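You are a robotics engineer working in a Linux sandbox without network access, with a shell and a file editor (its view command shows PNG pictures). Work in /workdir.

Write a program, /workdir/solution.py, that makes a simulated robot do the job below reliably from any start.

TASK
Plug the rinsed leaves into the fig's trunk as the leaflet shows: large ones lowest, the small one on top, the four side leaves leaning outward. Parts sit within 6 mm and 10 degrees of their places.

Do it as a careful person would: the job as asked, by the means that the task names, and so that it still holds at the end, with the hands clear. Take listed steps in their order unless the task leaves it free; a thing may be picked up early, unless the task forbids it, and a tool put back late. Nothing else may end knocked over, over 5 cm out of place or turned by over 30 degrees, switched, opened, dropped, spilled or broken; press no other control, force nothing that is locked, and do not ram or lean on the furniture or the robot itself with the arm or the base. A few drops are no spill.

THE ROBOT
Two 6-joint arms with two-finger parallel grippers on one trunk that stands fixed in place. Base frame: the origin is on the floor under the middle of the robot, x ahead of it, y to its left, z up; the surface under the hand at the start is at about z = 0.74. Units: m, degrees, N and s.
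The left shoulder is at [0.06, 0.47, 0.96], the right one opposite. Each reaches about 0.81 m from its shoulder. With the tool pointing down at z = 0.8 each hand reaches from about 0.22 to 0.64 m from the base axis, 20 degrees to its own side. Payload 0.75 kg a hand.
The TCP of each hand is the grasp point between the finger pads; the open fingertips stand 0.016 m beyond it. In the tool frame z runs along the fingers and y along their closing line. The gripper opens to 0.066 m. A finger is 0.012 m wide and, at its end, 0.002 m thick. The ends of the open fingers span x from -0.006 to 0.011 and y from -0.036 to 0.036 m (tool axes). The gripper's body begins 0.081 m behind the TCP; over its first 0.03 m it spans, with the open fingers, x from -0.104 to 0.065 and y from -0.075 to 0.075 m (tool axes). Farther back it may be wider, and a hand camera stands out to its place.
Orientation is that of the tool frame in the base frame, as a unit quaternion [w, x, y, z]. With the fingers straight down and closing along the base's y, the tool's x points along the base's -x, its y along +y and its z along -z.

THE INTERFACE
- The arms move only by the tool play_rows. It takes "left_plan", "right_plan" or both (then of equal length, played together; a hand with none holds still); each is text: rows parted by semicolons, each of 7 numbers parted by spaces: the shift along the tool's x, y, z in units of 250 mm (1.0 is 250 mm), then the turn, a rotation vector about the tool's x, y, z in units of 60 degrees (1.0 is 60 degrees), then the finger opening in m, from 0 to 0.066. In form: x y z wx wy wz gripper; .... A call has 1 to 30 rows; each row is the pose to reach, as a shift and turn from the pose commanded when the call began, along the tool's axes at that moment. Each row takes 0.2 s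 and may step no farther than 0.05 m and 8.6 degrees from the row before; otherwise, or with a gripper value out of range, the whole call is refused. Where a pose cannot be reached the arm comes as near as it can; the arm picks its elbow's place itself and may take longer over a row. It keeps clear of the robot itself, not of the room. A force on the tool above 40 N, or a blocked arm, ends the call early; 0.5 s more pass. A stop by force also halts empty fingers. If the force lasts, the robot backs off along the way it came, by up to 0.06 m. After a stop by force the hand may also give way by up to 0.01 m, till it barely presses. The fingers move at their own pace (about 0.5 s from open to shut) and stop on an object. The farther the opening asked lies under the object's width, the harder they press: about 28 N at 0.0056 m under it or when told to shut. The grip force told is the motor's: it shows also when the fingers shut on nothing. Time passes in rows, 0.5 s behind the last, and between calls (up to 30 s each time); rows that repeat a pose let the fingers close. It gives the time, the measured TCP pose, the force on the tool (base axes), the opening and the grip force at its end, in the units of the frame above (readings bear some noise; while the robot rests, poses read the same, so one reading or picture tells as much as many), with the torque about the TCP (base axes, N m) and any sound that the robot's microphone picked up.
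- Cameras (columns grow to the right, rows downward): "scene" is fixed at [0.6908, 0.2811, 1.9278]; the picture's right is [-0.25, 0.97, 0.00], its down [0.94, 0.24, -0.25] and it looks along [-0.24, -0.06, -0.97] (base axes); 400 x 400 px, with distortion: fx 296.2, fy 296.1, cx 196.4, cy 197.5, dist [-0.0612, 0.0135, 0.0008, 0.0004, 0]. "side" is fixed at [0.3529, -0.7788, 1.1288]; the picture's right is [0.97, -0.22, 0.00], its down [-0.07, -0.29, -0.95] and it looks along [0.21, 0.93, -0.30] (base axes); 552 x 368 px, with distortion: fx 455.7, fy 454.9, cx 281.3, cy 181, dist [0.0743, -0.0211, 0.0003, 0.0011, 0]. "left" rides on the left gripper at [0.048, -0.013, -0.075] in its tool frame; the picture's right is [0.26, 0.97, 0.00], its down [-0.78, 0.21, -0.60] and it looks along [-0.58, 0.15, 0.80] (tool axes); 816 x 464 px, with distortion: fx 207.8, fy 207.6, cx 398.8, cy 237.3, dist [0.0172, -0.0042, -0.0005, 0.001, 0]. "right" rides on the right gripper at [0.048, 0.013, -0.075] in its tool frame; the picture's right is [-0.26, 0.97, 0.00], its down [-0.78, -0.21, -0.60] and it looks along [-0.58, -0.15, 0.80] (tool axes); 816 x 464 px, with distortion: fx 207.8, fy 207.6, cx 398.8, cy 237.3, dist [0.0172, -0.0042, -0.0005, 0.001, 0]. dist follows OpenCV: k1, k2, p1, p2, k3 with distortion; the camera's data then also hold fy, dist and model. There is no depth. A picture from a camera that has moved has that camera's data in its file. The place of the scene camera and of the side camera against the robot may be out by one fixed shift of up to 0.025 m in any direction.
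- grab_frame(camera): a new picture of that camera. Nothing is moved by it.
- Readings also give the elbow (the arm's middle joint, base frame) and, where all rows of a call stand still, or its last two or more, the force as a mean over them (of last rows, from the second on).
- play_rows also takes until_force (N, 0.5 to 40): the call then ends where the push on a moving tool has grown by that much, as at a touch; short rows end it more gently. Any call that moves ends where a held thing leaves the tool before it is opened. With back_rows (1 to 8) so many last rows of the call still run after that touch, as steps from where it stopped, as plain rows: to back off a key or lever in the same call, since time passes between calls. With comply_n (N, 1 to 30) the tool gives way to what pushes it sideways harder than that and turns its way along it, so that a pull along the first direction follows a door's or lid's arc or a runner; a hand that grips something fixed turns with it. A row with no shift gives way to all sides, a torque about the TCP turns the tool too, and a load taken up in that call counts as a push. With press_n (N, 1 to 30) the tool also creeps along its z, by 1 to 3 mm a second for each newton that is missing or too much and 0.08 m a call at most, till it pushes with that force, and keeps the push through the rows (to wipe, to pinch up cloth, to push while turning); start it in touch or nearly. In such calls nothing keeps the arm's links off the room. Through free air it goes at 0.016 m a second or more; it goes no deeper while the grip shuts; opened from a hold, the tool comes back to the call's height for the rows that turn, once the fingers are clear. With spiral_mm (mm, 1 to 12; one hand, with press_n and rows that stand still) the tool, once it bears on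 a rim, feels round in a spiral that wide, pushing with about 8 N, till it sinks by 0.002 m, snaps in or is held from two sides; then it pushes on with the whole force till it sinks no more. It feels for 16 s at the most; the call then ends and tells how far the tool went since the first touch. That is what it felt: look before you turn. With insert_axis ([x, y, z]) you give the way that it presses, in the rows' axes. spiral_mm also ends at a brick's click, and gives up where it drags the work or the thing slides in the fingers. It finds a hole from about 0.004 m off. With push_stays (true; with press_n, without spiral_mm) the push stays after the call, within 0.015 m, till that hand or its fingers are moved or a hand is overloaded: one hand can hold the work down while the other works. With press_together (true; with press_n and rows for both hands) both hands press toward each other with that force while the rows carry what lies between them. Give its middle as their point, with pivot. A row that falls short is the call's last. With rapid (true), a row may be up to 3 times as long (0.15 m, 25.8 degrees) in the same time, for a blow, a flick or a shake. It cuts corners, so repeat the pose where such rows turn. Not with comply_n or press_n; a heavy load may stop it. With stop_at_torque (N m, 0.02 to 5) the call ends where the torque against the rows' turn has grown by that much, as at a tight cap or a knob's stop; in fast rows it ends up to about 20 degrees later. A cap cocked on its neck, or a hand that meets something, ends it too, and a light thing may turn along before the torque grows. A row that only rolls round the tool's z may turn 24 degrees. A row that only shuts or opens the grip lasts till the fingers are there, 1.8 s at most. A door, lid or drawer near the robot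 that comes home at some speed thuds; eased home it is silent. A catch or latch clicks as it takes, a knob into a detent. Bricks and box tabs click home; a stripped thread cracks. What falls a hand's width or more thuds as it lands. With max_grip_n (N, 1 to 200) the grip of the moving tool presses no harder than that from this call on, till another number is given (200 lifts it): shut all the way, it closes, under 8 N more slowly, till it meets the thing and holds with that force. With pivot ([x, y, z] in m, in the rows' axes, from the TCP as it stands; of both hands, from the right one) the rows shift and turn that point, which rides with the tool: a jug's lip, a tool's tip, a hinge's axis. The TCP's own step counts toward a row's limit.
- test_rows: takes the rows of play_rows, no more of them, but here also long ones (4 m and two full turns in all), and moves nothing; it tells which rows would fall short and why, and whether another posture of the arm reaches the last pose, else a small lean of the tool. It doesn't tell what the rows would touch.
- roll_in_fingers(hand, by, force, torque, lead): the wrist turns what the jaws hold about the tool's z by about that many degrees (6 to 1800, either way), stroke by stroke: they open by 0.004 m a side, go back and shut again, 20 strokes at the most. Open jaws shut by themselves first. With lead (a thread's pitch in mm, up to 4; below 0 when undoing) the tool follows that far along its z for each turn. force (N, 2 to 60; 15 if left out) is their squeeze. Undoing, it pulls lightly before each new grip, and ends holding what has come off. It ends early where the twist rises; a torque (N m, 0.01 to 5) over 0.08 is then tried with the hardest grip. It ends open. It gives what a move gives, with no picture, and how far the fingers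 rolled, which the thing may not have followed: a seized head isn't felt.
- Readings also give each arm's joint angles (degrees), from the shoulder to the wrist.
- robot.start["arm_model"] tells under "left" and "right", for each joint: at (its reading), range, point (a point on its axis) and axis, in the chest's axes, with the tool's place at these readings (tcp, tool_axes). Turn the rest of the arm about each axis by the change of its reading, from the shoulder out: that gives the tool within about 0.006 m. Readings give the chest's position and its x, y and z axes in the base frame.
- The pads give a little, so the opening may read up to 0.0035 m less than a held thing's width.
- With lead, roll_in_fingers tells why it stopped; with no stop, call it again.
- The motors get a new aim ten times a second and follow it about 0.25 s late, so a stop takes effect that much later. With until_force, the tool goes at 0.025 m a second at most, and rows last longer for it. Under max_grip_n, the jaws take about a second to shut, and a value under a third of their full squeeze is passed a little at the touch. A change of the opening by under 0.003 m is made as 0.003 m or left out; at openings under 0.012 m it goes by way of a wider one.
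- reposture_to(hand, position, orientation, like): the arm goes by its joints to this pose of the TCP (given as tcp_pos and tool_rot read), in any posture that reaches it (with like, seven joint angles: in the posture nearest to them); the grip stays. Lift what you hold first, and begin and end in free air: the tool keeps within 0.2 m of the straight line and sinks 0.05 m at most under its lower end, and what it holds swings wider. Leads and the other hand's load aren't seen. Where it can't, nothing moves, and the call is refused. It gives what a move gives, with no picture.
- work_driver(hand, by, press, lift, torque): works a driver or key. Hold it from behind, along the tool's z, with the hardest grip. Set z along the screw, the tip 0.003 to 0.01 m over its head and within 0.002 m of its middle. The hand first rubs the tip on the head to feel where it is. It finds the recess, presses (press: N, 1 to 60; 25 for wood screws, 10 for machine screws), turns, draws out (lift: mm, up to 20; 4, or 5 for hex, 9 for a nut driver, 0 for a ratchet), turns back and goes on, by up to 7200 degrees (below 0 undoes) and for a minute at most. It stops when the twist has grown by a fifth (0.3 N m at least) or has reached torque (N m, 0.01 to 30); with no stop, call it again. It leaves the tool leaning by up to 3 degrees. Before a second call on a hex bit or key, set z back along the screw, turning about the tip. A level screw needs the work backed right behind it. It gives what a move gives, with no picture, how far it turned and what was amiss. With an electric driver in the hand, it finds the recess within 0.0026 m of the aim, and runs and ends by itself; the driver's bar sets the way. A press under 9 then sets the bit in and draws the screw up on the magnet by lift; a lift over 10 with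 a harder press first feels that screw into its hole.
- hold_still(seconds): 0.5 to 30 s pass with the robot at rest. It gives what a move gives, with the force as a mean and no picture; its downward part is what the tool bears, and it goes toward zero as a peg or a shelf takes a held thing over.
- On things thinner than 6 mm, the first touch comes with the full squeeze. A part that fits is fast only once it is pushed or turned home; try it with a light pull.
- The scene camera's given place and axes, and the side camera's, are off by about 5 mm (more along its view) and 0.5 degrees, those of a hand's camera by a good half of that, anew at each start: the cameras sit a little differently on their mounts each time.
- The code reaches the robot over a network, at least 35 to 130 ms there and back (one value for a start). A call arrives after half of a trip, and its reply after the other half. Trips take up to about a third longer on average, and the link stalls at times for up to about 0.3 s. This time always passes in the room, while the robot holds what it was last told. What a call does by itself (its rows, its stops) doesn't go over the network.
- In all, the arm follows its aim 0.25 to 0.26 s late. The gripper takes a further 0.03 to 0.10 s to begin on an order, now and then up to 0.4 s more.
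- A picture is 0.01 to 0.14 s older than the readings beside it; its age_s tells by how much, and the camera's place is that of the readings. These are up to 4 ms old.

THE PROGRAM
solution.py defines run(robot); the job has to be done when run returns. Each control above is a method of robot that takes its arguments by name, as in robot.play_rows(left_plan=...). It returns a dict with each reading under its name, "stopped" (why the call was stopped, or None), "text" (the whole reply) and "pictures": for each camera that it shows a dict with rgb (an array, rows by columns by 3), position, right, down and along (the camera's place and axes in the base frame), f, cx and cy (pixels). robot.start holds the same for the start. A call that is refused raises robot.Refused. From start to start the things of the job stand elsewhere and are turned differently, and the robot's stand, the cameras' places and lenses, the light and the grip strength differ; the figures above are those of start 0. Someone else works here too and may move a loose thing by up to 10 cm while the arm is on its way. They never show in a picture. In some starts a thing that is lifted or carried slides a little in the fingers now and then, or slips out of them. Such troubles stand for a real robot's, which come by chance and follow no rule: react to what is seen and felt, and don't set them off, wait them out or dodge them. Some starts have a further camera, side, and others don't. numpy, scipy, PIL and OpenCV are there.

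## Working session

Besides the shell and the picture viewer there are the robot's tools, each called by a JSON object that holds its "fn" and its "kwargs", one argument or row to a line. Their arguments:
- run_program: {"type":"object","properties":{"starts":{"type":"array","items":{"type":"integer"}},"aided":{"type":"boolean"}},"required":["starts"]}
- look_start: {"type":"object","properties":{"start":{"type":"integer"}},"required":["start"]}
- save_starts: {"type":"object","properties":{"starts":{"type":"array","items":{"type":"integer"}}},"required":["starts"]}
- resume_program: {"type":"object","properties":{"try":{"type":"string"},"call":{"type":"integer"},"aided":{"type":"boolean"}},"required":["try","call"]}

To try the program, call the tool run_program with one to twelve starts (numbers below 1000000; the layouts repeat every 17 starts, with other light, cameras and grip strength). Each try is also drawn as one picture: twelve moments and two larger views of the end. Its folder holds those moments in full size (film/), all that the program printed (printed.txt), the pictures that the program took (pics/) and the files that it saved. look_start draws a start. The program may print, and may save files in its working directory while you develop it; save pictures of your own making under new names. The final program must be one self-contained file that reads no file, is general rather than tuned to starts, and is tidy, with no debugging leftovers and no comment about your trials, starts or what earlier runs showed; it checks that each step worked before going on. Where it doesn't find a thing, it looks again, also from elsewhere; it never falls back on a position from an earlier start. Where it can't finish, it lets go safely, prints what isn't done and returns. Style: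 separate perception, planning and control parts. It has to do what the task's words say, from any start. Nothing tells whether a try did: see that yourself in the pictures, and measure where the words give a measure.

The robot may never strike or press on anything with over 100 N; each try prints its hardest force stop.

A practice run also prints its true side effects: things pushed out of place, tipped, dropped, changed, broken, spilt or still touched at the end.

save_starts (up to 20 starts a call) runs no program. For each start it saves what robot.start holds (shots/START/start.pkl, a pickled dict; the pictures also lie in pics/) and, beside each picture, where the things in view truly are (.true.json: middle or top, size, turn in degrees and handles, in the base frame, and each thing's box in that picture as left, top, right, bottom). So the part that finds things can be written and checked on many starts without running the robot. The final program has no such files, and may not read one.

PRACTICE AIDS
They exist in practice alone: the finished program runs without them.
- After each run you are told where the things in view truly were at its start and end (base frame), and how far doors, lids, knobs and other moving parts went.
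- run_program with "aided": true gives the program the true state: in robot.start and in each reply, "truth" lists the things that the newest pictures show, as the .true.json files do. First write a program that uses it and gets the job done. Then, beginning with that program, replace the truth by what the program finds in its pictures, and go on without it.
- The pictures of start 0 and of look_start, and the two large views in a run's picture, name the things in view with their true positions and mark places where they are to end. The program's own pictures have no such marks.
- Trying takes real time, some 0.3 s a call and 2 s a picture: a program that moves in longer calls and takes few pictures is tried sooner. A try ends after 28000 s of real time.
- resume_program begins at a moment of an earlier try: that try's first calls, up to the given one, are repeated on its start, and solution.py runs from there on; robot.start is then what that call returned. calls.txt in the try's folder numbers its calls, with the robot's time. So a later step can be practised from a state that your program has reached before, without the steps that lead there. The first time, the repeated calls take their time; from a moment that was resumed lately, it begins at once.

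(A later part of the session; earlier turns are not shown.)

```bash
cd /workdir; cat src/e_plan.py src/f_arm.py
```

```text
# ==================================================================== planning

PAD = np.array([3.7, 0, 8]) * MM  # the point of the tool's frame at which the pads take a stem
NARROW, AJAR, WIDE = 16 * MM, 26 * MM, 50 * MM  # openings of the fingers


def other_hand(name):
    return HANDS[1 - HANDS.index(name)]


def grip(azimuth, pitch, height, roll=0):
    """The tool's pose in the frame of a leaf that it holds at this height; in degrees and millimetres."""
    axes = pointing(azimuth * DEG, pitch * DEG, roll * DEG)
    return pose(UP * height * MM - axes @ PAD, axes)


def backed(T, way):
    return T @ pose(-UP * way)


def raised(T, way):
    return pose(UP * way) @ T


def blade_of(size):
    cloud = leaf_shape(size).cloud
    return cloud[cloud[:, 2] > STEM + 2 * MM]


DRAWING_GRIPS = [(1 - abs(azimuth) / 300 - abs(pitch - 25) / 100, grip(azimuth, pitch, 14.5))
                 for azimuth in range(-60, 61, 10) for pitch in (20, 25, 32, 40)]
PEG_GRIPS = [grip(azimuth, -90, -12) for azimuth in range(0, 360, 90)]
PLUGGING_GRIPS = [grip(azimuth, pitch, height) for azimuth in np.arange(90, 271, 7.5)
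                  for pitch, height in ((0, 15), (8, 14), (16, 14), (45, 19))]
POT_GRIPS = [grip(azimuth, pitch, 167) for pitch in (30, 20, 40, 10, 0, 55, -10) for azimuth in range(0, 360, 90)]
STANDOFF = 70 * MM


@functools.cache
def surroundings(size):
    """The points of the plant around a socket, in the frame of its seat, when all other leaves so far are in."""
    seat, clouds = SEATS[size][0], [pot_shape().cloud]
    for earlier in ("large",) if size == "large" else ("large", "medium"):
        clouds += [apply(T, leaf_shape(earlier).cloud) for T in SEATS[earlier] if T is not seat]
    return apply(inv(seat), np.vstack(clouds))


def finger_room(size, G):
    """The room that a grip leaves the fingers when they let go of a seated leaf and draw back."""
    shape, views = hand_shape(NARROW), [inv(backed(G, way * MM)) for way in (0, 10, 25)]
    return min(min(shape.distance(apply(T, surroundings(size))), shape.distance(apply(T, blade_of(size))) + 1.5 * MM)
               for T in views)


@functools.cache
def plugging_grips(size):
    """The grips that suit a socket of this size, each with its merit."""
    rooms = np.array([finger_room(size, G) for G in PLUGGING_GRIPS])
    return [(merit, G) for merit, G in zip(rooms / rooms.max(), PLUGGING_GRIPS) if merit > 0.55]


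class Room:
    """The free space for one arm, with what it holds, among all else that is known."""

    LEVERS = np.array([0.8, 0.8, 0.6, 0.3, 0.35, 0.17])  # about how far the hand or its load swings per radian

    def __init__(self, world, name, opening=None, without=(), extra=()):
        self.hand, other = world.hands[name], world.hands[other_hand(name)]
        self.chain = self.hand.parent.chain
        loads = [leaf for leaf in world.riders(self.hand) if leaf not in without]
        self.shapes = [self.hand.shape if opening is None else hand_shape(opening)]
        self.shapes += [leaf.shape.moved(leaf.local) for leaf in loads]
        self.hull = np.vstack([shape.cloud[ConvexHull(shape.cloud).vertices] for shape in self.shapes])
        clouds = [apply(body.pose, body.shape.cloud) for body in world.things([self.hand, *loads, *without])]
        if other not in without:
            clouds += [corners(point, 25 * MM) for point in np.linspace(*other.links(other.parent.readings)[1:], 8)]
        self.cloud = np.vstack([np.zeros((1, 3)), *clouds, *extra])

    def clearance(self, q):
        """The least distance from the hand, its load and the forearm to anything else."""
        T, elbow, wrist = self.hand.links(q)
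        x, _, z = apply(T, self.hull).T
        cloud, offsets, forearm = apply(inv(T), self.cloud), self.cloud[::3] - elbow, wrist - elbow
        beside = offsets - np.clip(offsets @ forearm / (forearm @ forearm), 0, 1)[:, None] * forearm
        return min(z.min() - TABLE, np.maximum(x - PLATE[0], z - PLATE[1]).min(), length(beside).min() - 35 * MM,
                   *(shape.distance(cloud) for shape in self.shapes))

    def least(self, poses):
        return min(self.clearance(self.hand.joints(T)) for T in poses)

    def route(self, start, goal):
        """Postures that lead from start to goal by straight moves of the joints; None if none are found."""
        ends = [(q, self.clearance(q)) for q in (start, goal)]

        def way(a, b):
            return np.abs(a - b) @ self.LEVERS

        def free(a, b):
            share = 0
            while share < 1:
                q = a + (b - a) * share
                spare = self.clearance(q) - min(22 * MM, *(room - 3 * MM + 0.04 * way(q, end) for end, room in ends))
                if spare < 0:
                    return False
                share += (spare + 12 * MM) / max(way(a, b), MM)
            return True

        if free(start, goal):
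            return [goal]
        trees = [[start]], [[goal]]
        for width in np.linspace(8, 45, 250) * DEG:
            near = start + (goal - start) * np.clip(RANDOM.uniform(-0.3, 1.3), 0, 1)
            via = near + width * (RANDOM.normal(size=6) * [0.6, 0.5, 0.5, 1, 1, 1] + [-0.2, -0.7, 0, 0, 0, 0])
            if self.chain.leeway(via) < 0 or self.clearance(via) < 22 * MM:
                continue
            links = [next((path for path in sorted(tree, key=lambda p: len(p) + way(p[-1], via))[:3]
                           if free(via, path[-1])), None) for tree in trees]
            if all(links):
                return links[0][1:] + [via] + links[1][::-1]
            for tree, link in zip(trees, links):
                tree += [link + [via]] if link else []
        return None


def best_of(options, rough, fine, most=40):
    """The option with the highest fine merit, and that merit; the cheap rough merit must be an upper bound of it."""
    best = -np.inf, None
    for bound, option in sorted(((rough(option), option) for option in options), key=lambda pair: -pair[0])[:most]:
        if bound <= max(best[0], 0):
            break
        best = max(best, (min(bound, fine(option)), option), key=lambda pair: pair[0])
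    return best


def effort(world, name, T):
    """How far the joints of an arm are from the pose T; about 1 for a very long way."""
    hand = world.hands[name]
    q = hand.joints(T)
    return 1 if q is None else np.abs(q - hand.parent.readings) @ Room.LEVERS / 3


def rest_pose(name):
    side = 1 if name == "left" else -1
    return pose([0.27, 0.22 * side, 1.08], pointing(-90 * DEG * side, 10 * DEG))


def plugging_poses(T):
    """The hand's poses from afar, over the socket, and with the leaf seated."""
    return [backed(raised(T, PEG + 14 * MM), STANDOFF), raised(T, PEG + 5 * MM), T]


def plan_plugging(world, leaf, seats, pot, grips=None, away=None):
    """The merit of the best way to plug a leaf in, with its seat and grip; it ignores collisions if away is None."""
    hand = world.hands[leaf.hand]
    options = [(merit, seat, G) for seat in seats for merit, G in grips or plugging_grips(leaf.size)]
    if away is None:
        return max(min(merit, hand.ease([pot @ seat @ G])) for merit, seat, G in options), None
    room = Room(world, leaf.hand, NARROW, [world.pot, *world.hands.values(), *world.riders(world.pot), leaf, *away])
    return best_of(options, lambda o: min(o[0], hand.ease(plugging_poses(pot @ o[1] @ o[2]))),
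                   lambda o: room.least(plugging_poses(pot @ o[1] @ o[2])) / (15 * MM))


def free_seats(world, size):
    return [seat for seat in SEATS[size] if all(gap(seat, leaf.local)[0] > 15 * MM for leaf in world.riders(world.pot))]


def plan_seats(world, leaves, pot, thorough=True):
    """Shares the free seats out among leaves of one size. Returns the least merit and a seat for each leaf."""
    seats = free_seats(world, leaves[0].size)
    gone = world.leaves[:world.leaves.index(leaves[0])]
    merits = [[plan_plugging(world, leaf, [seat], pot, away=gone + leaves[:k] if thorough else None)[0] for seat in seats]
              for k, leaf in enumerate(leaves)]
    merit, order = max((min(row[k] for row, k in zip(merits, order)), order)
                       for order in itertools.permutations(range(len(seats)), len(leaves)))
    return merit, [seats[k] for k in order]


def workability(world, leaves, pot, thorough=True):
    """The least merit of plugging these leaves in, with the pot at this pose."""
    return min(plan_seats(world, list(group), pot, thorough)[0] for _, group in itertools.groupby(leaves, lambda l: l.size))


def pot_way_is_free(world, start, goal):
    others = [body for body in world.things([world.pot, *world.hands.values()]) if world.pot not in body.lineage()]
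    cloud = np.vstack([apply(body.pose, body.shape.cloud[::4]) for body in others])[:, :2]
    gaps = [length(cloud - point).min() - POT_RADIUS for point in np.linspace(start[:2, 3], goal[:2, 3], 8)]
    return min(gaps) > min(15 * MM, gaps[0] - MM) and gaps[-1] > 15 * MM


def plan_workplace(world, leaves, home):
    """A pose for the pot at which both arms reach their sockets; preferably little turned from its home."""
    def rough(T):
        cost = length(T[:2, 3] - home[:2, 3]) + 0.25 * (abs(wrap(heading(T) - heading(home))) > 27 * DEG)
        return (1 - cost) * workability(world, leaves, T, False)

    def fine(T):
        drawings = [plan_drawing(world, leaf, [], T)[0] for leaf in leaves[:2] if leaf.parent in world.blocks]
        return min(workability(world, leaves, T), plan_pot_grip(world, T)[0], *drawings)

    places = [upright([x, y, TABLE], heading(home) + turn * DEG) for x, y, turn in
              zip(*RANDOM.uniform([0.42, -0.13], [0.58, 0.08], (500, 2)).T, RANDOM.choice([-45, -26, -13, 0, 13, 26, 45], 500))]
    places = [T for T in places if pot_way_is_free(world, world.pot.pose, T)]
    return best_of(places, rough, fine)


def plan_pot_grip(world, goal):
    """A hand and its grip on the top socket, to slide the pot to the goal."""
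    def poses(G):
        way = [between(world.pot.pose, goal, share) @ G for share in np.linspace(0, 1, 5)]
        return [backed(way[0], STANDOFF), *way, backed(way[-1], STANDOFF)]

    rooms = {name: Room(world, name, AJAR, [world.pot, *world.hands.values()]) for name in HANDS}
    return best_of(itertools.product(HANDS, POT_GRIPS), lambda o: world.hands[o[0]].ease(poses(o[1])),
                   lambda o: rooms[o[0]].least(poses(o[1])) / (10 * MM))


def plan_drawing(world, leaf, wanted, pot):
    """The grip to draw a leaf out of its block; the wanted grips are preferred."""
    hand, T = world.hands[leaf.hand], leaf.pose
    room = Room(world, leaf.hand, NARROW, [leaf, world.pot, *world.hands.values()],
                [apply(T, blade_of(leaf.size)), apply(pot, world.pot.shape.cloud)])
    return best_of([(1.5 + merit, G) for merit, G in wanted] + DRAWING_GRIPS,
                   lambda o: o[0] * hand.ease([T @ o[1], backed(T @ o[1], STANDOFF), raised(T @ o[1], 40 * MM)]),
                   lambda o: o[0] * min(room.least([backed(T @ o[1], way) for way in (0, 30 * MM, STANDOFF)]) / (4 * MM), 1))


def plan_meeting(world, leaf, giver, grips):
    """A pose of a leaf, over free table, at which the other hand can take it; with the best of its grips."""
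    taker, held = other_hand(giver), inv(leaf.local)
    rooms = [Room(world, giver, without=[world.hands[taker]]), Room(world, taker, AJAR, [leaf, world.hands[giver]])]

    def poses(option):
        T, G = option
        return [[T @ held, backed(T @ held, STANDOFF)], [T @ G, backed(T @ G, STANDOFF)]]

    def rough(option):
        mine, yours = poses(option)
        if (ease := world.hands[giver].ease(mine)) < 0.5 or (ease := min(ease, world.hands[taker].ease(yours))) < 0.5:
            return 0
        return ease - 0.5 * (effort(world, giver, mine[0]) + effort(world, taker, yours[0])) - (option[0][2, 3] - 0.9)

    places = RANDOM.uniform([0.27, -0.08, 0.9], [0.36, 0.08, 1.1], (4000, 3))
    turns = Rotation.random(len(places), RANDOM).as_matrix()
    options = [(pose(p, R), grips[k % len(grips)]) for k, (p, R) in enumerate(zip(places, turns))]
    return best_of(options, rough, lambda o: min(room.least(p) for room, p in zip(rooms, poses(o))) / (35 * MM), 150)


def plan_view(world, name, points, nearest, margin, across=None):
    """A pose of the hand from which its camera sees these points, if wanted across another line of sight."""
    hand, camera, centre = world.hands[name], world.cameras[name], points.mean(0)
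    room = Room(world, name, WIDE)
    screens = Shape.union([body.shape.moved(body.pose) for body in world.things([hand])])
    options = []
    for azimuth, pitch, roll, far in RANDOM.uniform([-180, 10, -100, 0], [180, 70, 100, 1], (1200, 4)):
        axes = pointing(azimuth * DEG, pitch * DEG, roll * DEG)
        sight = axes @ unit([-0.2, 0, 1])
        merit = 1 - 0.2 * far - (0 if across is None else 0.7 * abs(sight @ across))
        options.append((merit, pose(centre - sight * (nearest + 0.07 * far) - axes @ camera.local[:3, 3], axes)))

    def fine(option):
        if (clearance := room.least([option[1]])) < margin:
            return 0
        eye = apply(option[1], camera.local[:3, 3])
        return option[0] * np.mean(screens.hits(eye, points).min(1) > length(points - eye) - 10 * MM) * min(clearance / margin, 1)

    merit, option = best_of(options, lambda o: o[0] * hand.ease([o[1]]) - 0.3 * effort(world, name, o[1]), fine, 150)
    return option[1] if merit > 0 else None


# ==================================================================== control: the arms

def tool_pose(reply, name):
    w, x, y, z = reply[name + "_tool_rot"]
    return pose(reply[name + "_tcp_pos"], Rotation.from_quat([x, y, z, w]).as_matrix())


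class Arm:
    """Drives one arm along joint paths, aiming past each joint's goal by as much as weight and friction hold it back."""

    FRICTION = np.array([0.15, 0.85, 0.45, 0.2, 0.2, 0.2]) * DEG
    SAG = np.array([0, 2.0, 1.4, 0, 0, 0]) * DEG  # per metre of lever
    JITTER = np.array([0.12, 0.15, 0.2, 0.2, 0.2, 0.2]) * DEG

    def __init__(self, robot, name, world):
        self.robot, self.name, self.world = robot, name, world
        self.hand, self.chain = world.hands[name], Chain(name)
        self.read(robot.start)
        self.aim, self.asked = self.q, self.opening
        self.leads = np.array([-self.FRICTION, self.FRICTION])

    def read(self, reply):
        """Takes the joints from a reply, sharpened by the finer reading of the tool's pose."""
        q = np.delete(reply[self.name + "_joint angles"], 2) * DEG
        weight = 1 / spread(0.1, 0.06)
        J, rest = self.chain.jacobian(q) * weight[:, None], step_of(inv(self.chain.tool(q)) @ tool_pose(reply, self.name))
        self.q = q + np.linalg.solve(J.T @ J + np.eye(6) / (0.04 * DEG) ** 2, J.T @ (rest * weight))
        self.opening = reply[self.name + "_width"]
        self.world.note_arm(self.name, self.q, self.opening)

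    def play(self, aims, opening=None):
        """Plays one row for each aim of the joints."""
        self.asked = self.asked if opening is None else opening
        for first in range(0, len(aims), 30):
            batch, start = aims[first:first + 30], inv(self.chain.tool(self.aim))
            steps = [step_of(start @ self.chain.tool(q)) / spread(250, 60) for q in batch]
            rows = ";".join(" ".join(f"{value:.6f}" for value in (*step, self.asked)) for step in steps)
            reply = self.robot.play_rows(**{self.name + "_plan": rows})
            self.read(reply)
            self.aim = batch[-1]
            if reply["stopped"] or "short" in reply["text"]:
                self.aim = self.q
                raise Trouble(f"the {self.name} arm was stopped: {reply['stopped'] or 'it fell short'}")

    def reposture(self, T):
        q = self.chain.joints(T)
        x, y, z, w = Rotation.from_matrix(T[:3, :3]).as_quat().tolist()
        self.read(self.robot.reposture_to(hand=self.name, position=T[:3, 3].tolist(), orientation=[w, x, y, z],
                                          like=np.insert(q / DEG, 2, 0).tolist()))
        self.aim = q

    def sag(self, q):
        T, axes, points = self.chain.links(q)
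        return self.SAG * np.cross(axes, backed(T, 0.1)[:3, 3] - points)[:, 2]

    def follow(self, path, pace, opening=None, free=True):
        """Moves through postures by at most pace a row. A move through free air refines the friction estimates."""
        start, last, way, aims = self.q, self.q, np.zeros(6), [self.aim]
        for q in path:
            way = np.where(np.abs(q - last) > 0.03 * DEG, np.sign(q - last), way)
            lead = self.leads.mean(0) + way * (self.leads[1] - self.leads[0]) / 2
            first, goal = last + lead + self.sag(last), q + lead + self.sag(q)
            aims += self.rows(aims[-1], first, 30 * MM) + self.rows(first, goal, pace)
            last = q
        self.play(aims[1:] + aims[-1:] * 2, opening)
        if free:
            lag = np.clip(last - self.q, -DEG, DEG) * (way != 0)
            self.leads += lag * np.where([way < 0, way > 0], 0.6, 0.3)

    def rows(self, start, goal, pace):
        """Aims from start to goal, so many that no row is longer than pace or turns by much."""
        samples = [self.chain.tool(q) for q in np.linspace(start, goal, 6)]
        shift, turn = 5 * np.max([gap(A, B) for A, B in zip(samples, samples[1:])], 0)
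        count = int(np.ceil(max(shift / pace, turn / min(7.5 * DEG, pace / MM * 0.3 * DEG + DEG)) - 1e-3))
        return list(np.linspace(start, goal, count + 1)[1:])

    def glide(self, T, pace=10 * MM, opening=None, free=True):
        """Moves the hand along a straight line."""
        start = self.hand.pose
        poses = [between(start, T, share) for share in np.linspace(0, 1, int(gap(start, T)[0] / (25 * MM)) + 2)[1:]]
        path = [self.hand.joints(T) for T in poses]
        if any(self.chain.leeway(q) < -4 * DEG for q in path) or np.abs(np.diff([self.q, *path], axis=0)).max() > 60 * DEG:
            raise Trouble(f"the {self.name} arm cannot reach that far")
        self.follow(path, pace, opening, free)

    def settle(self, T, point, tolerance, tries=8):
        """Trims a point of the hand, and its axes, with as few joints as will do. Returns whether it had to."""
        for attempt in range(tries):
            now = self.hand.pose
            turn = np.kron(np.eye(2), now[:3, :3]) @ adjoint(pose(-point)) / tolerance[:, None]
            error = turn @ step_of(inv(now) @ T)
            if length(error) < 1:
                return attempt > 0
            J, options = turn @ self.chain.jacobian(self.q), []
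            for moving in np.array(list(itertools.product((0, 1), repeat=6))[1:]):
                change = np.linalg.solve((J * moving).T @ (J * moving) + np.eye(6) / (2 * DEG) ** 2, (J * moving).T @ error)
                options.append((length(error - J @ change) ** 2 + np.sum((J * moving * self.JITTER) ** 2), tuple(change)))
            self.follow([self.q + min(options)[1]], 10 * MM)
        return True

    def grip(self, opening):
        self.play([self.aim] * 4, opening)
```

```bash
cd /workdir; cat src/g_work.py; cat dev/tail.py dev/tr1.py dev/off.py dev/show.py dev/mont.py; cat tmp/t2.py
```

```text
# ==================================================================== control: the job

class Worker:
    """Does the job step by step, and checks each step with the cameras and the fingers."""

    def __init__(self, robot):
        self.robot, self.world = robot, World()
        self.arms = {name: Arm(robot, name, self.world) for name in HANDS}
        self.home = None
        for name, camera in self.world.cameras.items():
            T = Picture(robot.start["pictures"][name]).pose
            if name in HANDS:
                self.world.place(camera, self.world.hands[name], inv(tool_pose(robot.start, name)) @ T, spread(3, 0.4))
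            else:
                self.world.place(camera, None, T, spread(15, 0.6))

    # ---------------------------------------------------------------- looking

    def picture(self, name):
        return Picture(self.robot.grab_frame(camera=name)["pictures"][name])

    def look(self, name, *bodies):
        """Corrects the estimates of the bodies by a new picture. Returns those that it showed."""
        picture, world, seen = self.picture(name), self.world, []
        for body in bodies:
            found = world.fit(name, picture, body)
            if found is False and body in world.leaves:
                world.loosen(body, spread(4, 10))
                found = world.fit(name, picture, body)
            seen += [body] if found else []
        return seen

    def watch(self, names, *bodies):
        """Looks at the bodies with these cameras; each must show in one of them."""
        hands, seen = self.world.hands, []
        for name in names:
            seen += self.look(name, *bodies, *(hands[other] for other in names if other != name))
        for body in bodies:
            if body not in seen:
                raise Trouble(f"the {body.name} is not where it was expected")

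    def set_up(self):
        """Brings the hands out of the way, and finds out from its own fingers how each camera sits."""
        for name, arm in self.arms.items():
            arm.reposture(rest_pose(name))
            for opening in (NARROW, WIDE):
                arm.grip(opening)
                self.watch([name], arm.hand)

    def survey(self):
        """Checks that the pot and the blocks are where they were, and seeks them where they are not."""
        world, picture = self.world, self.picture("scene")
        for body in [world.pot] + [block for block in world.blocks if world.riders(block)]:
            if body not in world.lost and world.fit("scene", picture, body) is not False:
                continue
            if not world.seek("scene", picture, body, [0.5, 0], 0.22):
                raise Trouble(f"the {body.name} is nowhere to be seen")
        if self.home is None:
            self.home = world.pot.pose
            middle = np.mean([block.pose[1, 3] for block in world.blocks])
            for leaf in world.leaves:
                leaf.hand = "left" if leaf.parent.pose[1, 3] > middle else "right"

    # ---------------------------------------------------------------- moving

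    def travel(self, name, T, opening=None):
        """Moves a hand through free air; the other hand makes way if it has to."""
        arm, other = self.arms[name], other_hand(name)
        goal = arm.hand.joints(T)
        if goal is None:
            raise Trouble(f"the {name} arm cannot reach that far")
        for last_try in (False, True):
            room = Room(self.world, name, opening)
            path = room.route(arm.q, goal) if room.clearance(goal) > (MM if last_try else 12 * MM) else None
            if path:
                return arm.follow(path, 30 * MM, opening)
            if not last_try and not self.world.riders(self.world.hands[other]):
                self.rest(other)
        raise Trouble(f"there is no free way for the {name} arm")

    def rest(self, name):
        arm = self.arms[name]
        if gap(arm.hand.pose, rest_pose(name))[0] > 30 * MM:
            path = Room(self.world, name).route(arm.q, arm.hand.joints(rest_pose(name)))
            if not path:
                raise Trouble(f"there is no free way back for the {name} arm")
            arm.follow(path, 30 * MM)

    def take(self, name, body, G, opening, cameras, landmark):
        """Brings the fingers round a body at the grip G, guided by pictures of a landmark, and shuts them."""
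        arm = self.arms[name]
        self.travel(name, backed(body.pose @ G, STANDOFF), opening)
        for way in (35 * MM, 16 * MM, 0):
            self.watch(cameras, landmark)
            arm.glide(backed(body.pose @ G, way))
            arm.settle(backed(body.pose @ G, way), PAD, spread(2, 2.5))
        for _ in range(3):
            self.watch(cameras, landmark)
            if not arm.settle(body.pose @ G, PAD, spread(1.3, 1.8)):
                break
        arm.grip(0)
        if not 3.5 * MM < arm.opening < 14 * MM:
            arm.grip(opening)
            raise Trouble(f"the {name} hand missed the {body.name}")
        self.world.place(body, arm.hand, inv(arm.hand.pose) @ body.pose, spread(1.5, 3))

    def let_go(self, name, opening, way):
        arm = self.arms[name]
        T = arm.hand.pose
        arm.grip(opening)
        arm.glide(backed(T, way / 2), 6 * MM)
        arm.glide(backed(T, way))

    # ---------------------------------------------------------------- the steps of the job

    def shift_pot(self, leaves):
        """Lifts the pot a little by its top socket, and sets it down where the arms reach the leaves' sockets."""
        world, pot = self.world, self.world.pot
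        merit, goal = plan_workplace(world, leaves, self.home)
        if merit <= 0:
            raise Trouble("there is no place for the pot at which its sockets can be reached")
        _, (name, G) = plan_pot_grip(world, goal)
        arm = self.arms[name]
        self.take(name, pot, G, AJAR + 10 * MM, [name], pot)
        start, goal = arm.hand.pose, goal @ inv(pot.local)
        try:
            for rise in np.arange(10, 40, 3) * MM:
                arm.glide(raised(start, rise), free=False)
                if arm.hand.pose[2, 3] > start[2, 3] + 2 * MM:
                    break
            arm.glide(raised(goal, rise), 8 * MM, free=False)
            arm.glide(raised(arm.hand.pose, start[2, 3] - arm.hand.pose[2, 3] - 2 * MM), 4 * MM, free=False)
        finally:
            world.place(pot, None, upright([*pot.pose[:2, 3], TABLE], heading(pot.pose)), spread([6, 6, 0.5], [0.3, 0.3, 4]))
            self.let_go(name, AJAR + 10 * MM, STANDOFF)
        self.watch([name], pot)

    def draw(self, leaf, seats):
        """Draws a leaf out of its block, if it can with a grip that serves for plugging it in."""
        world, arm, block = self.world, self.arms[leaf.hand], leaf.parent
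        wanted = [option for option in plugging_grips(leaf.size)
                  if plan_plugging(world, leaf, seats, world.pot.pose, [option])[0] > 0.7]
        merit, option = plan_drawing(world, leaf, wanted, world.pot.pose)
        if merit <= 0:
            raise Trouble(f"the {leaf.name} is out of reach")
        self.take(leaf.hand, leaf, option[1], NARROW + 4 * MM, [leaf.hand], block)
        arm.glide(raised(arm.hand.pose, PEG + 15 * MM), 5 * MM)
        self.watch([leaf.hand], leaf)
        self.look(leaf.hand, block)

    def hand_over(self, leaf, giver, grips):
        """Passes a leaf to the other hand, which takes it with one of these grips."""
        taker = other_hand(giver)
        merit, option = plan_meeting(self.world, leaf, giver, grips)
        if merit <= 0:
            raise Trouble(f"there is no room to pass the {leaf.name} from hand to hand")
        self.travel(giver, option[0] @ inv(leaf.local))
        self.take(taker, leaf, option[1], NARROW + 2 * MM, HANDS, leaf)
        self.let_go(giver, NARROW + 4 * MM, STANDOFF)
        self.watch(HANDS, leaf)

    def plug(self, leaf, seat):
        """Carries a leaf over its socket, lines the peg up by both hands' cameras and pushes it in."""
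        world, pot, name, helper = self.world, self.world.pot, leaf.hand, other_hand(leaf.hand)
        arm = self.arms[name]

        def over(rise):
            return raised(pot.pose @ seat @ inv(leaf.local), rise)

        def trim(rise, tolerance):
            return arm.settle(over(rise), apply(leaf.local, -UP * PEG), tolerance)

        self.travel(name, plugging_poses(over(0))[0])
        for way, rise in ((25 * MM, 12 * MM), (0, 8 * MM)):
            self.watch([name], pot, leaf)
            arm.glide(backed(over(PEG + rise), way))
        mouth = apply(pot.pose @ seat, corners([0, 0, 4 * MM], [3 * MM, 3 * MM, 10 * MM]))
        view = plan_view(world, helper, mouth, 0.12, 22 * MM, unit(mouth.mean(0) - world.cameras[name].pose[:3, 3]))
        cameras = [name]
        if view is not None:
            self.travel(helper, view, WIDE)
            cameras.append(helper)
        for _ in range(6):
            for _ in range(4):
                self.watch(cameras, pot, leaf)
                if not trim(PEG + 3.5 * MM, spread([0.8, 0.8, 2.5], 2.5)):
                    break
            goal = over(0)
            arm.glide(raised(goal, PEG - 8 * MM), 3 * MM, free=False)
            world.loosen(pot, spread([1, 1, 0.2], 0.7))
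            world.loosen(leaf, spread(0.5, 2))
            self.watch(cameras, pot, leaf)
            offset = (inv(pot.pose @ seat) @ leaf.pose)[:3, 3]
            if offset[2] < PEG - 3.5 * MM and length(offset[:2]) < 3 * MM:
                break
            arm.glide(raised(goal, PEG + 5 * MM), 5 * MM)
        else:
            raise Trouble(f"the peg of the {leaf.name} does not find its socket")
        for push in (2 * MM, 6 * MM, 12 * MM):
            arm.glide(raised(goal, -push), 3 * MM, free=False)
            world.loosen(pot, spread([1, 1, 0.2], 0.7))
            world.loosen(leaf, spread(1, 2))
            self.watch(cameras, pot, leaf)
            if (inv(pot.pose @ seat) @ leaf.pose)[2, 3] < 1.5 * MM:
                break
        arm.glide(arm.hand.pose)
        world.place(leaf, pot, seat, spread([0.5, 0.5, 3], 3))
        world.place(pot, None, upright([*pot.pose[:2, 3], TABLE], heading(pot.pose)), spread([2, 2, 0.5], [0.3, 0.3, 2]))
        self.let_go(name, NARROW, STANDOFF)
        self.watch(cameras, pot, leaf)

    def plant(self, leaf):
        """Does what is still needed to get a leaf into its socket."""
        world, pot = self.world, self.world.pot
        waiting = world.leaves[world.leaves.index(leaf):]
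        if workability(world, waiting, pot.pose) < 0.45:
            self.shift_pot(waiting)
        group = [other for other in waiting if other.size == leaf.size]
        seats = free_seats(world, leaf.size) if len(group) == 1 else plan_seats(world, group, pot.pose)[1][:1]
        self.draw(leaf, seats)
        held = [(1, inv(leaf.local))]
        if finger_room(leaf.size, held[0][1]) < 1.5 * MM or plan_plugging(world, leaf, seats, pot.pose, held, [])[0] < 0.3:
            _, (_, _, G) = plan_plugging(world, leaf, seats, pot.pose, away=[])
            self.hand_over(leaf, leaf.hand, PEG_GRIPS)
            self.hand_over(leaf, other_hand(leaf.hand), [G])
        _, (_, seat, _) = plan_plugging(world, leaf, seats, pot.pose, [(1, inv(leaf.local))], [])
        self.plug(leaf, seat)

    def work(self):
        self.set_up()
        self.survey()
        for leaf in self.world.leaves:
            self.plant(leaf)
        for name in HANDS:
            self.rest(name)


def run(robot):
    Worker(robot).work()


# ---- development logging
import pickle,time,traceback,re
np.set_printoptions(precision=2,suppress=True,linewidth=220)
U6=np.repeat([1e3,1/DEG],3); LOG=[]; MOVES=[]; ST={'n':0,'calls':0,'t':0}
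class Spy:
    def __init__(s,r): s.r=r; s.start=r.start; s.Refused=r.Refused
    def __getattr__(s,k):
        def f(**a):
            rep=getattr(s.r,k)(**a); ST['calls']+=1; ST['t']=rep.get('t',ST['t']); ST['rep']=rep
            if rep.get('stopped') or 'short' in rep['text']: print('   !!',ST['calls'],rep['stopped'],'|',rep['text'][:500].replace('\n',' '))
            return rep
        return f
def _wrap(cls,name,pre=None,post=None):
    f=getattr(cls,name)
    def g(s,*a,**k):
        c=pre(s,*a,**k) if pre else None; r=f(s,*a,**k)
        if post: post(s,c,r,*a,**k)
        return r
    setattr(cls,name,g)
def _pic(s,c,r,name):
    if name in HANDS:
        cam=inv(s.arms[name].chain.tool(s.arms[name].q))@r.pose; dd=step_of(inv(ST.setdefault('m'+name,cam))@cam)*U6
        if abs(dd).max()>.35: print('    drift',name,dd)
    ST['n']+=1; d=dict(ST['rep']['pictures'][name]); d['rgb']=cv2.imencode('.png',d['rgb'])[1]
    LOG.append(dict(n=ST['n'],name=name,pic=d,truth=ST['rep'].get('truth'),call=ST['calls'],q={h:a.q for h,a in s.arms.items()},fits=[],state=_state(s.world)))
def _state(W): return dict(P=W.covariance.copy(),lost=[b.name for b in W.lost],b=[(b.parent.name if b.parent else None,b.local.copy(),getattr(b,'errors',None),getattr(b,'readings',None),getattr(b,'hand',None)) for b in W.bodies],open={h:a.opening for h,a in ST['W'].arms.items()})
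_wrap(Worker,'picture',post=_pic)
def _ref(s,c,r,T,cov,st): ST['ref']=(s.count,r[2],r[0],float(r[0]@np.linalg.solve(cov,r[0])),s.project(T@nudge(r[0]))[0],np.sqrt(np.diag(r[1])))
_wrap(Outline,'refine',post=_ref)
def _fit(s,c,r,name,pic,b):
    f=ST.get('ref'); e=LOG[-1]; e['fits'].append((b.name,r,f,inv(s.cameras[name].pose)@b.pose)); e['after']=_state(s)
    print('   #%d %s sees %s: %s'%(ST['n'],name[0],b.name[:11],r)+(' n%d s%.2f m%.0f %s sd%s'%(f[0],f[1],f[3],np.round(f[2]*U6,1),np.round(f[5]*U6,1)) if f else ''))
_wrap(World,'fit',pre=lambda *a:ST.pop('ref',None),post=_fit)
def _nm(x): return x.name if isinstance(x,Body) else x if isinstance(x,str) else ''
for _n in 'set_up survey shift_pot draw hand_over plug take let_go travel rest plant recover pick_up put_pot_back find_leaf'.split():
    if hasattr(Worker,_n): _wrap(Worker,_n,pre=lambda s,*a,_n=_n,**k:print('%s[c%d t%.0f r%.0f cpu%.0f] %s %s'%(' ' if _n in('take','let_go','travel','rest') else '',ST['calls'],ST['t'],time.time()-ST['t0'],time.process_time(),_n,' '.join(filter(None,map(_nm,a)))),flush=True))
def _fol(s,c,r,path,*a,**k): MOVES.append((s.name,c,path,s.q,s.aim,k.get('free',a[2] if len(a)>2 else True)))
_wrap(Arm,'follow',pre=lambda s,*a,**k:s.q,post=_fol)
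def _err(s,T): return np.round(np.r_[(s.hand.pose[:3,3]-T[:3,3])*1e3,gap(s.hand.pose,T)[1]/DEG],1)
_wrap(Arm,'glide',post=lambda s,c,r,T,*a,**k:print('    glide',s.name[0],_err(s,T),'F',np.round(ST['rep'][s.name+'_ft_force'])))
_wrap(Arm,'settle',pre=lambda s,T,*a,**k:(ST['calls'],_err(s,T)),post=lambda s,c,r,T,*a,**k:ST['calls']>c[0] and print('    settle',c[1],'x%d'%(ST['calls']-c[0]),_err(s,T)))
_wrap(Arm,'grip',post=lambda s,c,r,o:print('    grip',s.name[0],o,'->',s.opening))
def _watch(s,c,r,names,*bs):
    W=s.world
    for b in bs:
        if b in W.leaves:
            if W.pot in bs:
                seat=min(SEATS[b.size],key=lambda T:gap(W.pot.pose@T,b.pose)[1]); print('    in seat',np.round(step_of(inv(W.pot.pose@seat)@b.pose)*U6,1),'tip',np.round(apply(inv(W.pot.pose@seat)@b.pose,-UP*PEG)*1e3,1),'pot tilt %.1f'%(np.arccos(min(1,W.pot.pose[2,2]))/DEG))
            elif b.parent in W.hands.values():
                G=inv(b.local); print('    held az %.0f pitch %.0f roll %.0f pad'%(bearing(G[:3,2])/DEG,-np.arcsin(G[2,2])/DEG,np.arcsin(G[2,1])/DEG),np.round(apply(G,PAD)*1e3,1))
_wrap(Worker,'watch',post=_watch)
def _restore(w,path,n):
    e=[e for e in pickle.load(open(path,'rb'))['log'] if e['n']==n][0]; S=e['after']; W=w.world; by={b.name:b for b in W.bodies}
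    W.covariance=S['P']; W.lost={by[k] for k in S['lost']}
    for b,(p,l,er,rd,h) in zip(W.bodies,S['b']):
        b.parent,b.local=by.get(p),l
        if er is not None: b.errors,b.readings=er,rd
        if h: b.hand=h
    for a in w.arms.values(): a.read(w.robot.start)
def run(robot):
    ST['t0']=time.time(); w=ST['W']=Worker(Spy(robot))
    try: (globals().get('trial') or Worker.work)(w)
    except Exception: traceback.print_exc(file=__import__('sys').stdout)
    print('END calls',ST['calls'],'pics',ST['n'],'t',ST['t'],'real',round(time.time()-ST['t0']),'cpu',round(time.process_time()))
    pickle.dump(dict(log=LOG,moves=MOVES),open('log.pkl','wb'))
def trial(w):
    w.set_up(); w.survey(); w.plant(w.world.leaves[0])
import sys,pickle,json,time,glob,types
sys.path.insert(0,'/workdir/dev')
for f in sorted(glob.glob('/workdir/src/[a-z]_*.py')): exec(compile(open(f).read(),f,'exec'))
np.set_printoptions(precision=2,suppress=True,linewidth=200)
from mont import mont
def draw(pic,sets,crop=None,s=2,gamma=1):
    im=cv2.resize((255*(pic.image[...,::-1]/255)**gamma).astype('uint8'),None,fx=s,fy=s,interpolation=cv2.INTER_CUBIC)
    for U,col in sets:
        for u in U:
            if abs(u).max()<3000: cv2.circle(im,tuple((((u+.5)*s-.5)*16).astype(int)),12,col,-1,cv2.LINE_AA,4)
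    if crop is not None: x0,y0,x1,y1=[max(0,int(v)) for v in crop]; im=im[int(y0*s):int(y1*s),int(x0*s):int(x1*s)]
    return im
def start(n): return pickle.load(open(f'/workdir/shots/{n}/start.pkl','rb'))
def truth(n): 
    d={}
    for f in glob.glob(f'/workdir/shots/{n}/pics/*.true.json'):
        for t in json.load(open(f))['things']: d[(t['name'],tuple(t['centre']))]=t
    return list(d.values())
def world_of(n):
    import os
    st=start(n); W=World(); f=f'/workdir/tmp/w{n}.pkl'
    for h in HANDS: W.note_arm(h,np.delete(st[h+'_joint angles'],2)*DEG,st[h+'_width'])
    if not os.path.exists(f):
        pic=Picture(st['pictures']['scene']); W.place(W.cameras['scene'],None,pic.pose,spread(15,.6))
        for b in [W.pot]+W.blocks: W.seek('scene',pic,b,[.5,0],.22)
        d=[t for t in truth(n) if t['name'].startswith('pot')][0]['centre']-W.pot.pose[:3,3]; d[2]=0
        pickle.dump([upright([*(b.pose[:3,3]+d)[:2],TABLE],heading(b.pose)) for b in [W.pot]+W.blocks],open(f,'wb'))
    for b,T in zip([W.pot]+W.blocks,pickle.load(open(f,'rb'))): W.place(b,None,T,spread(1,1))
    W.lost=set()
    for h in HANDS:
        W.note_arm(h,W.hands[h].joints(rest_pose(h)),.05); W.place(W.cameras[h],W.hands[h],pose([.048,.013 if h=='right' else -.013,-.075]),spread(1,1))
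    for l in W.leaves: l.hand='left' if l.pose[1,3]>W.pot.pose[1,3] else 'right'
    return W
def ap(G): z=G[:3,2]; return (round(bearing(z)/DEG),round(-np.arcsin(z[2])/DEG))
"""show.py RUN n[,n..] [scale] [half]: overlay of the logged fits"""
exec(open('/workdir/dev/off.py').read())
def load(run): return pickle.load(open(glob.glob('/workdir/runs/%03d_*/log.pkl'%int(run))[0],'rb'))
def pic_of(e): d=dict(e['pic']); d['rgb']=cv2.imdecode(d['rgb'],1); return Picture(d)
def world_at(e,key='state'):
    W=World(); S=e[key]; by={b.name:b for b in W.bodies}; W.covariance=S['P'].copy(); W.lost={by[k] for k in S['lost']}
    for b,(p,l,er,rd,h) in zip(W.bodies,S['b']):
        b.parent,b.local=by.get(p),l
        if er is not None: b.errors,b.readings=er,rd
        if h: b.hand=h
    for h in HANDS: W.hands[h].shape=hand_shape(round(S['open'][h],4))
    return W,by
if __name__=='__main__' and sys.argv[0].endswith('show.py'):
    L={e['n']:e for e in load(sys.argv[1])['log']}; s=float(sys.argv[3]) if len(sys.argv)>3 else 1.5; hw=int(sys.argv[4]) if len(sys.argv)>4 else 150; ims=[]
    for n in map(int,sys.argv[2].split(',')):
        e=L[n]; p=pic_of(e); sets=[(f[4],(255,0,255) if r else (255,255,0)) for _,r,f,_ in e['fits'] if f]
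        if e['name']=='scene': crop=None
        else: crop=(405-hw,max(0,130-hw),405+hw,max(0,130-hw)+int(hw*1.7))
        im=draw(p,sets,None,s,.8) if crop is None else draw(p,sets,None,s,.8)[int(crop[1]*s):int(crop[3]*s),int(crop[0]*s):int(crop[2]*s)]
        cv2.putText(im,f"{n} {e['name']}",(3,14),0,.5,(0,255,255),1); ims.append(im)
    mont(ims,max(1,1400//max(i.shape[1] for i in ims)),'/workdir/tmp/a.png')
import sys,cv2,numpy as np
def mont(ims,cols,out):
    h=max(i.shape[0] for i in ims);w=max(i.shape[1] for i in ims)
    ims=[cv2.copyMakeBorder(i,0,h-i.shape[0],0,w-i.shape[1],cv2.BORDER_CONSTANT) for i in ims]
    while len(ims)%cols: ims.append(np.zeros_like(ims[0]))
    cv2.imwrite(out,np.vstack([np.hstack(ims[i:i+cols]) for i in range(0,len(ims),cols)]))
if __name__=='__main__':
    out,cols,sc=sys.argv[1],int(sys.argv[2]),float(sys.argv[3]); ims=[]
    for a in sys.argv[4:]:
        f,*c=a.split(':'); im=cv2.imread(f)
        if c: x0,y0,x1,y1=map(int,c[0].split(',')); im=im[y0:y1,x0:x1]
        im=cv2.resize(im,None,fx=sc,fy=sc,interpolation=cv2.INTER_CUBIC if sc>1 else cv2.INTER_AREA)
        cv2.putText(im,f.split('/')[-1][:-4],(3,12),0,.4,(0,255,255),1); ims.append(im)
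    mont(ims,cols,out)
exec(open('/workdir/dev/off.py').read())
R0=Outline.refine
def rf(s,*a):
    r=R0(s,*a); LAST.append((s.count,round(r[2],2),s.project(a[0]@nudge(r[0]))[0])); return r
Outline.refine=rf
ims=[]
for n in range(17):
    st=start(n); W=World(); LAST=[]; t=time.time()
    for h in HANDS: W.note_arm(h,np.delete(st[h+'_joint angles'],2)*DEG,st[h+'_width'])
    pic=Picture(st['pictures']['scene']); W.place(W.cameras['scene'],None,pic.pose,spread(15,.6))
    tr=truth(n); out=[]; U=[]
    for b in [W.pot]+W.blocks:
        ok=W.seek('scene',pic,b,[.5,0],.22); U.append((LAST[-1][2],(255,0,255) if ok else (255,255,0)))
        c=[x for x in tr if x['name']==('potted fig trunk' if b is W.pot else 'drying block') and (b is W.pot or (x['size'][0]>.2)==('long' in b.name))]
        e=(b.pose[:2,3]-c[0]['centre'][:2])*1e3 if c else None; dy=round((heading(b.pose)/DEG-c[0]['yaw'])%180-90) if c else None
        out.append(f'{ok} {LAST[-1][:2]} {e} {dy}'.replace('np.float64','').replace('np.int64',''))
    print(n,' | '.join(out),round(time.time()-t,1)); c=np.vstack([u for u,_ in U]).mean(0)
    ims.append(draw(pic,U,(c[0]-110,c[1]-55,c[0]+110,c[1]+55),2))
mont(ims,3,'/workdir/tmp/a.png')
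```

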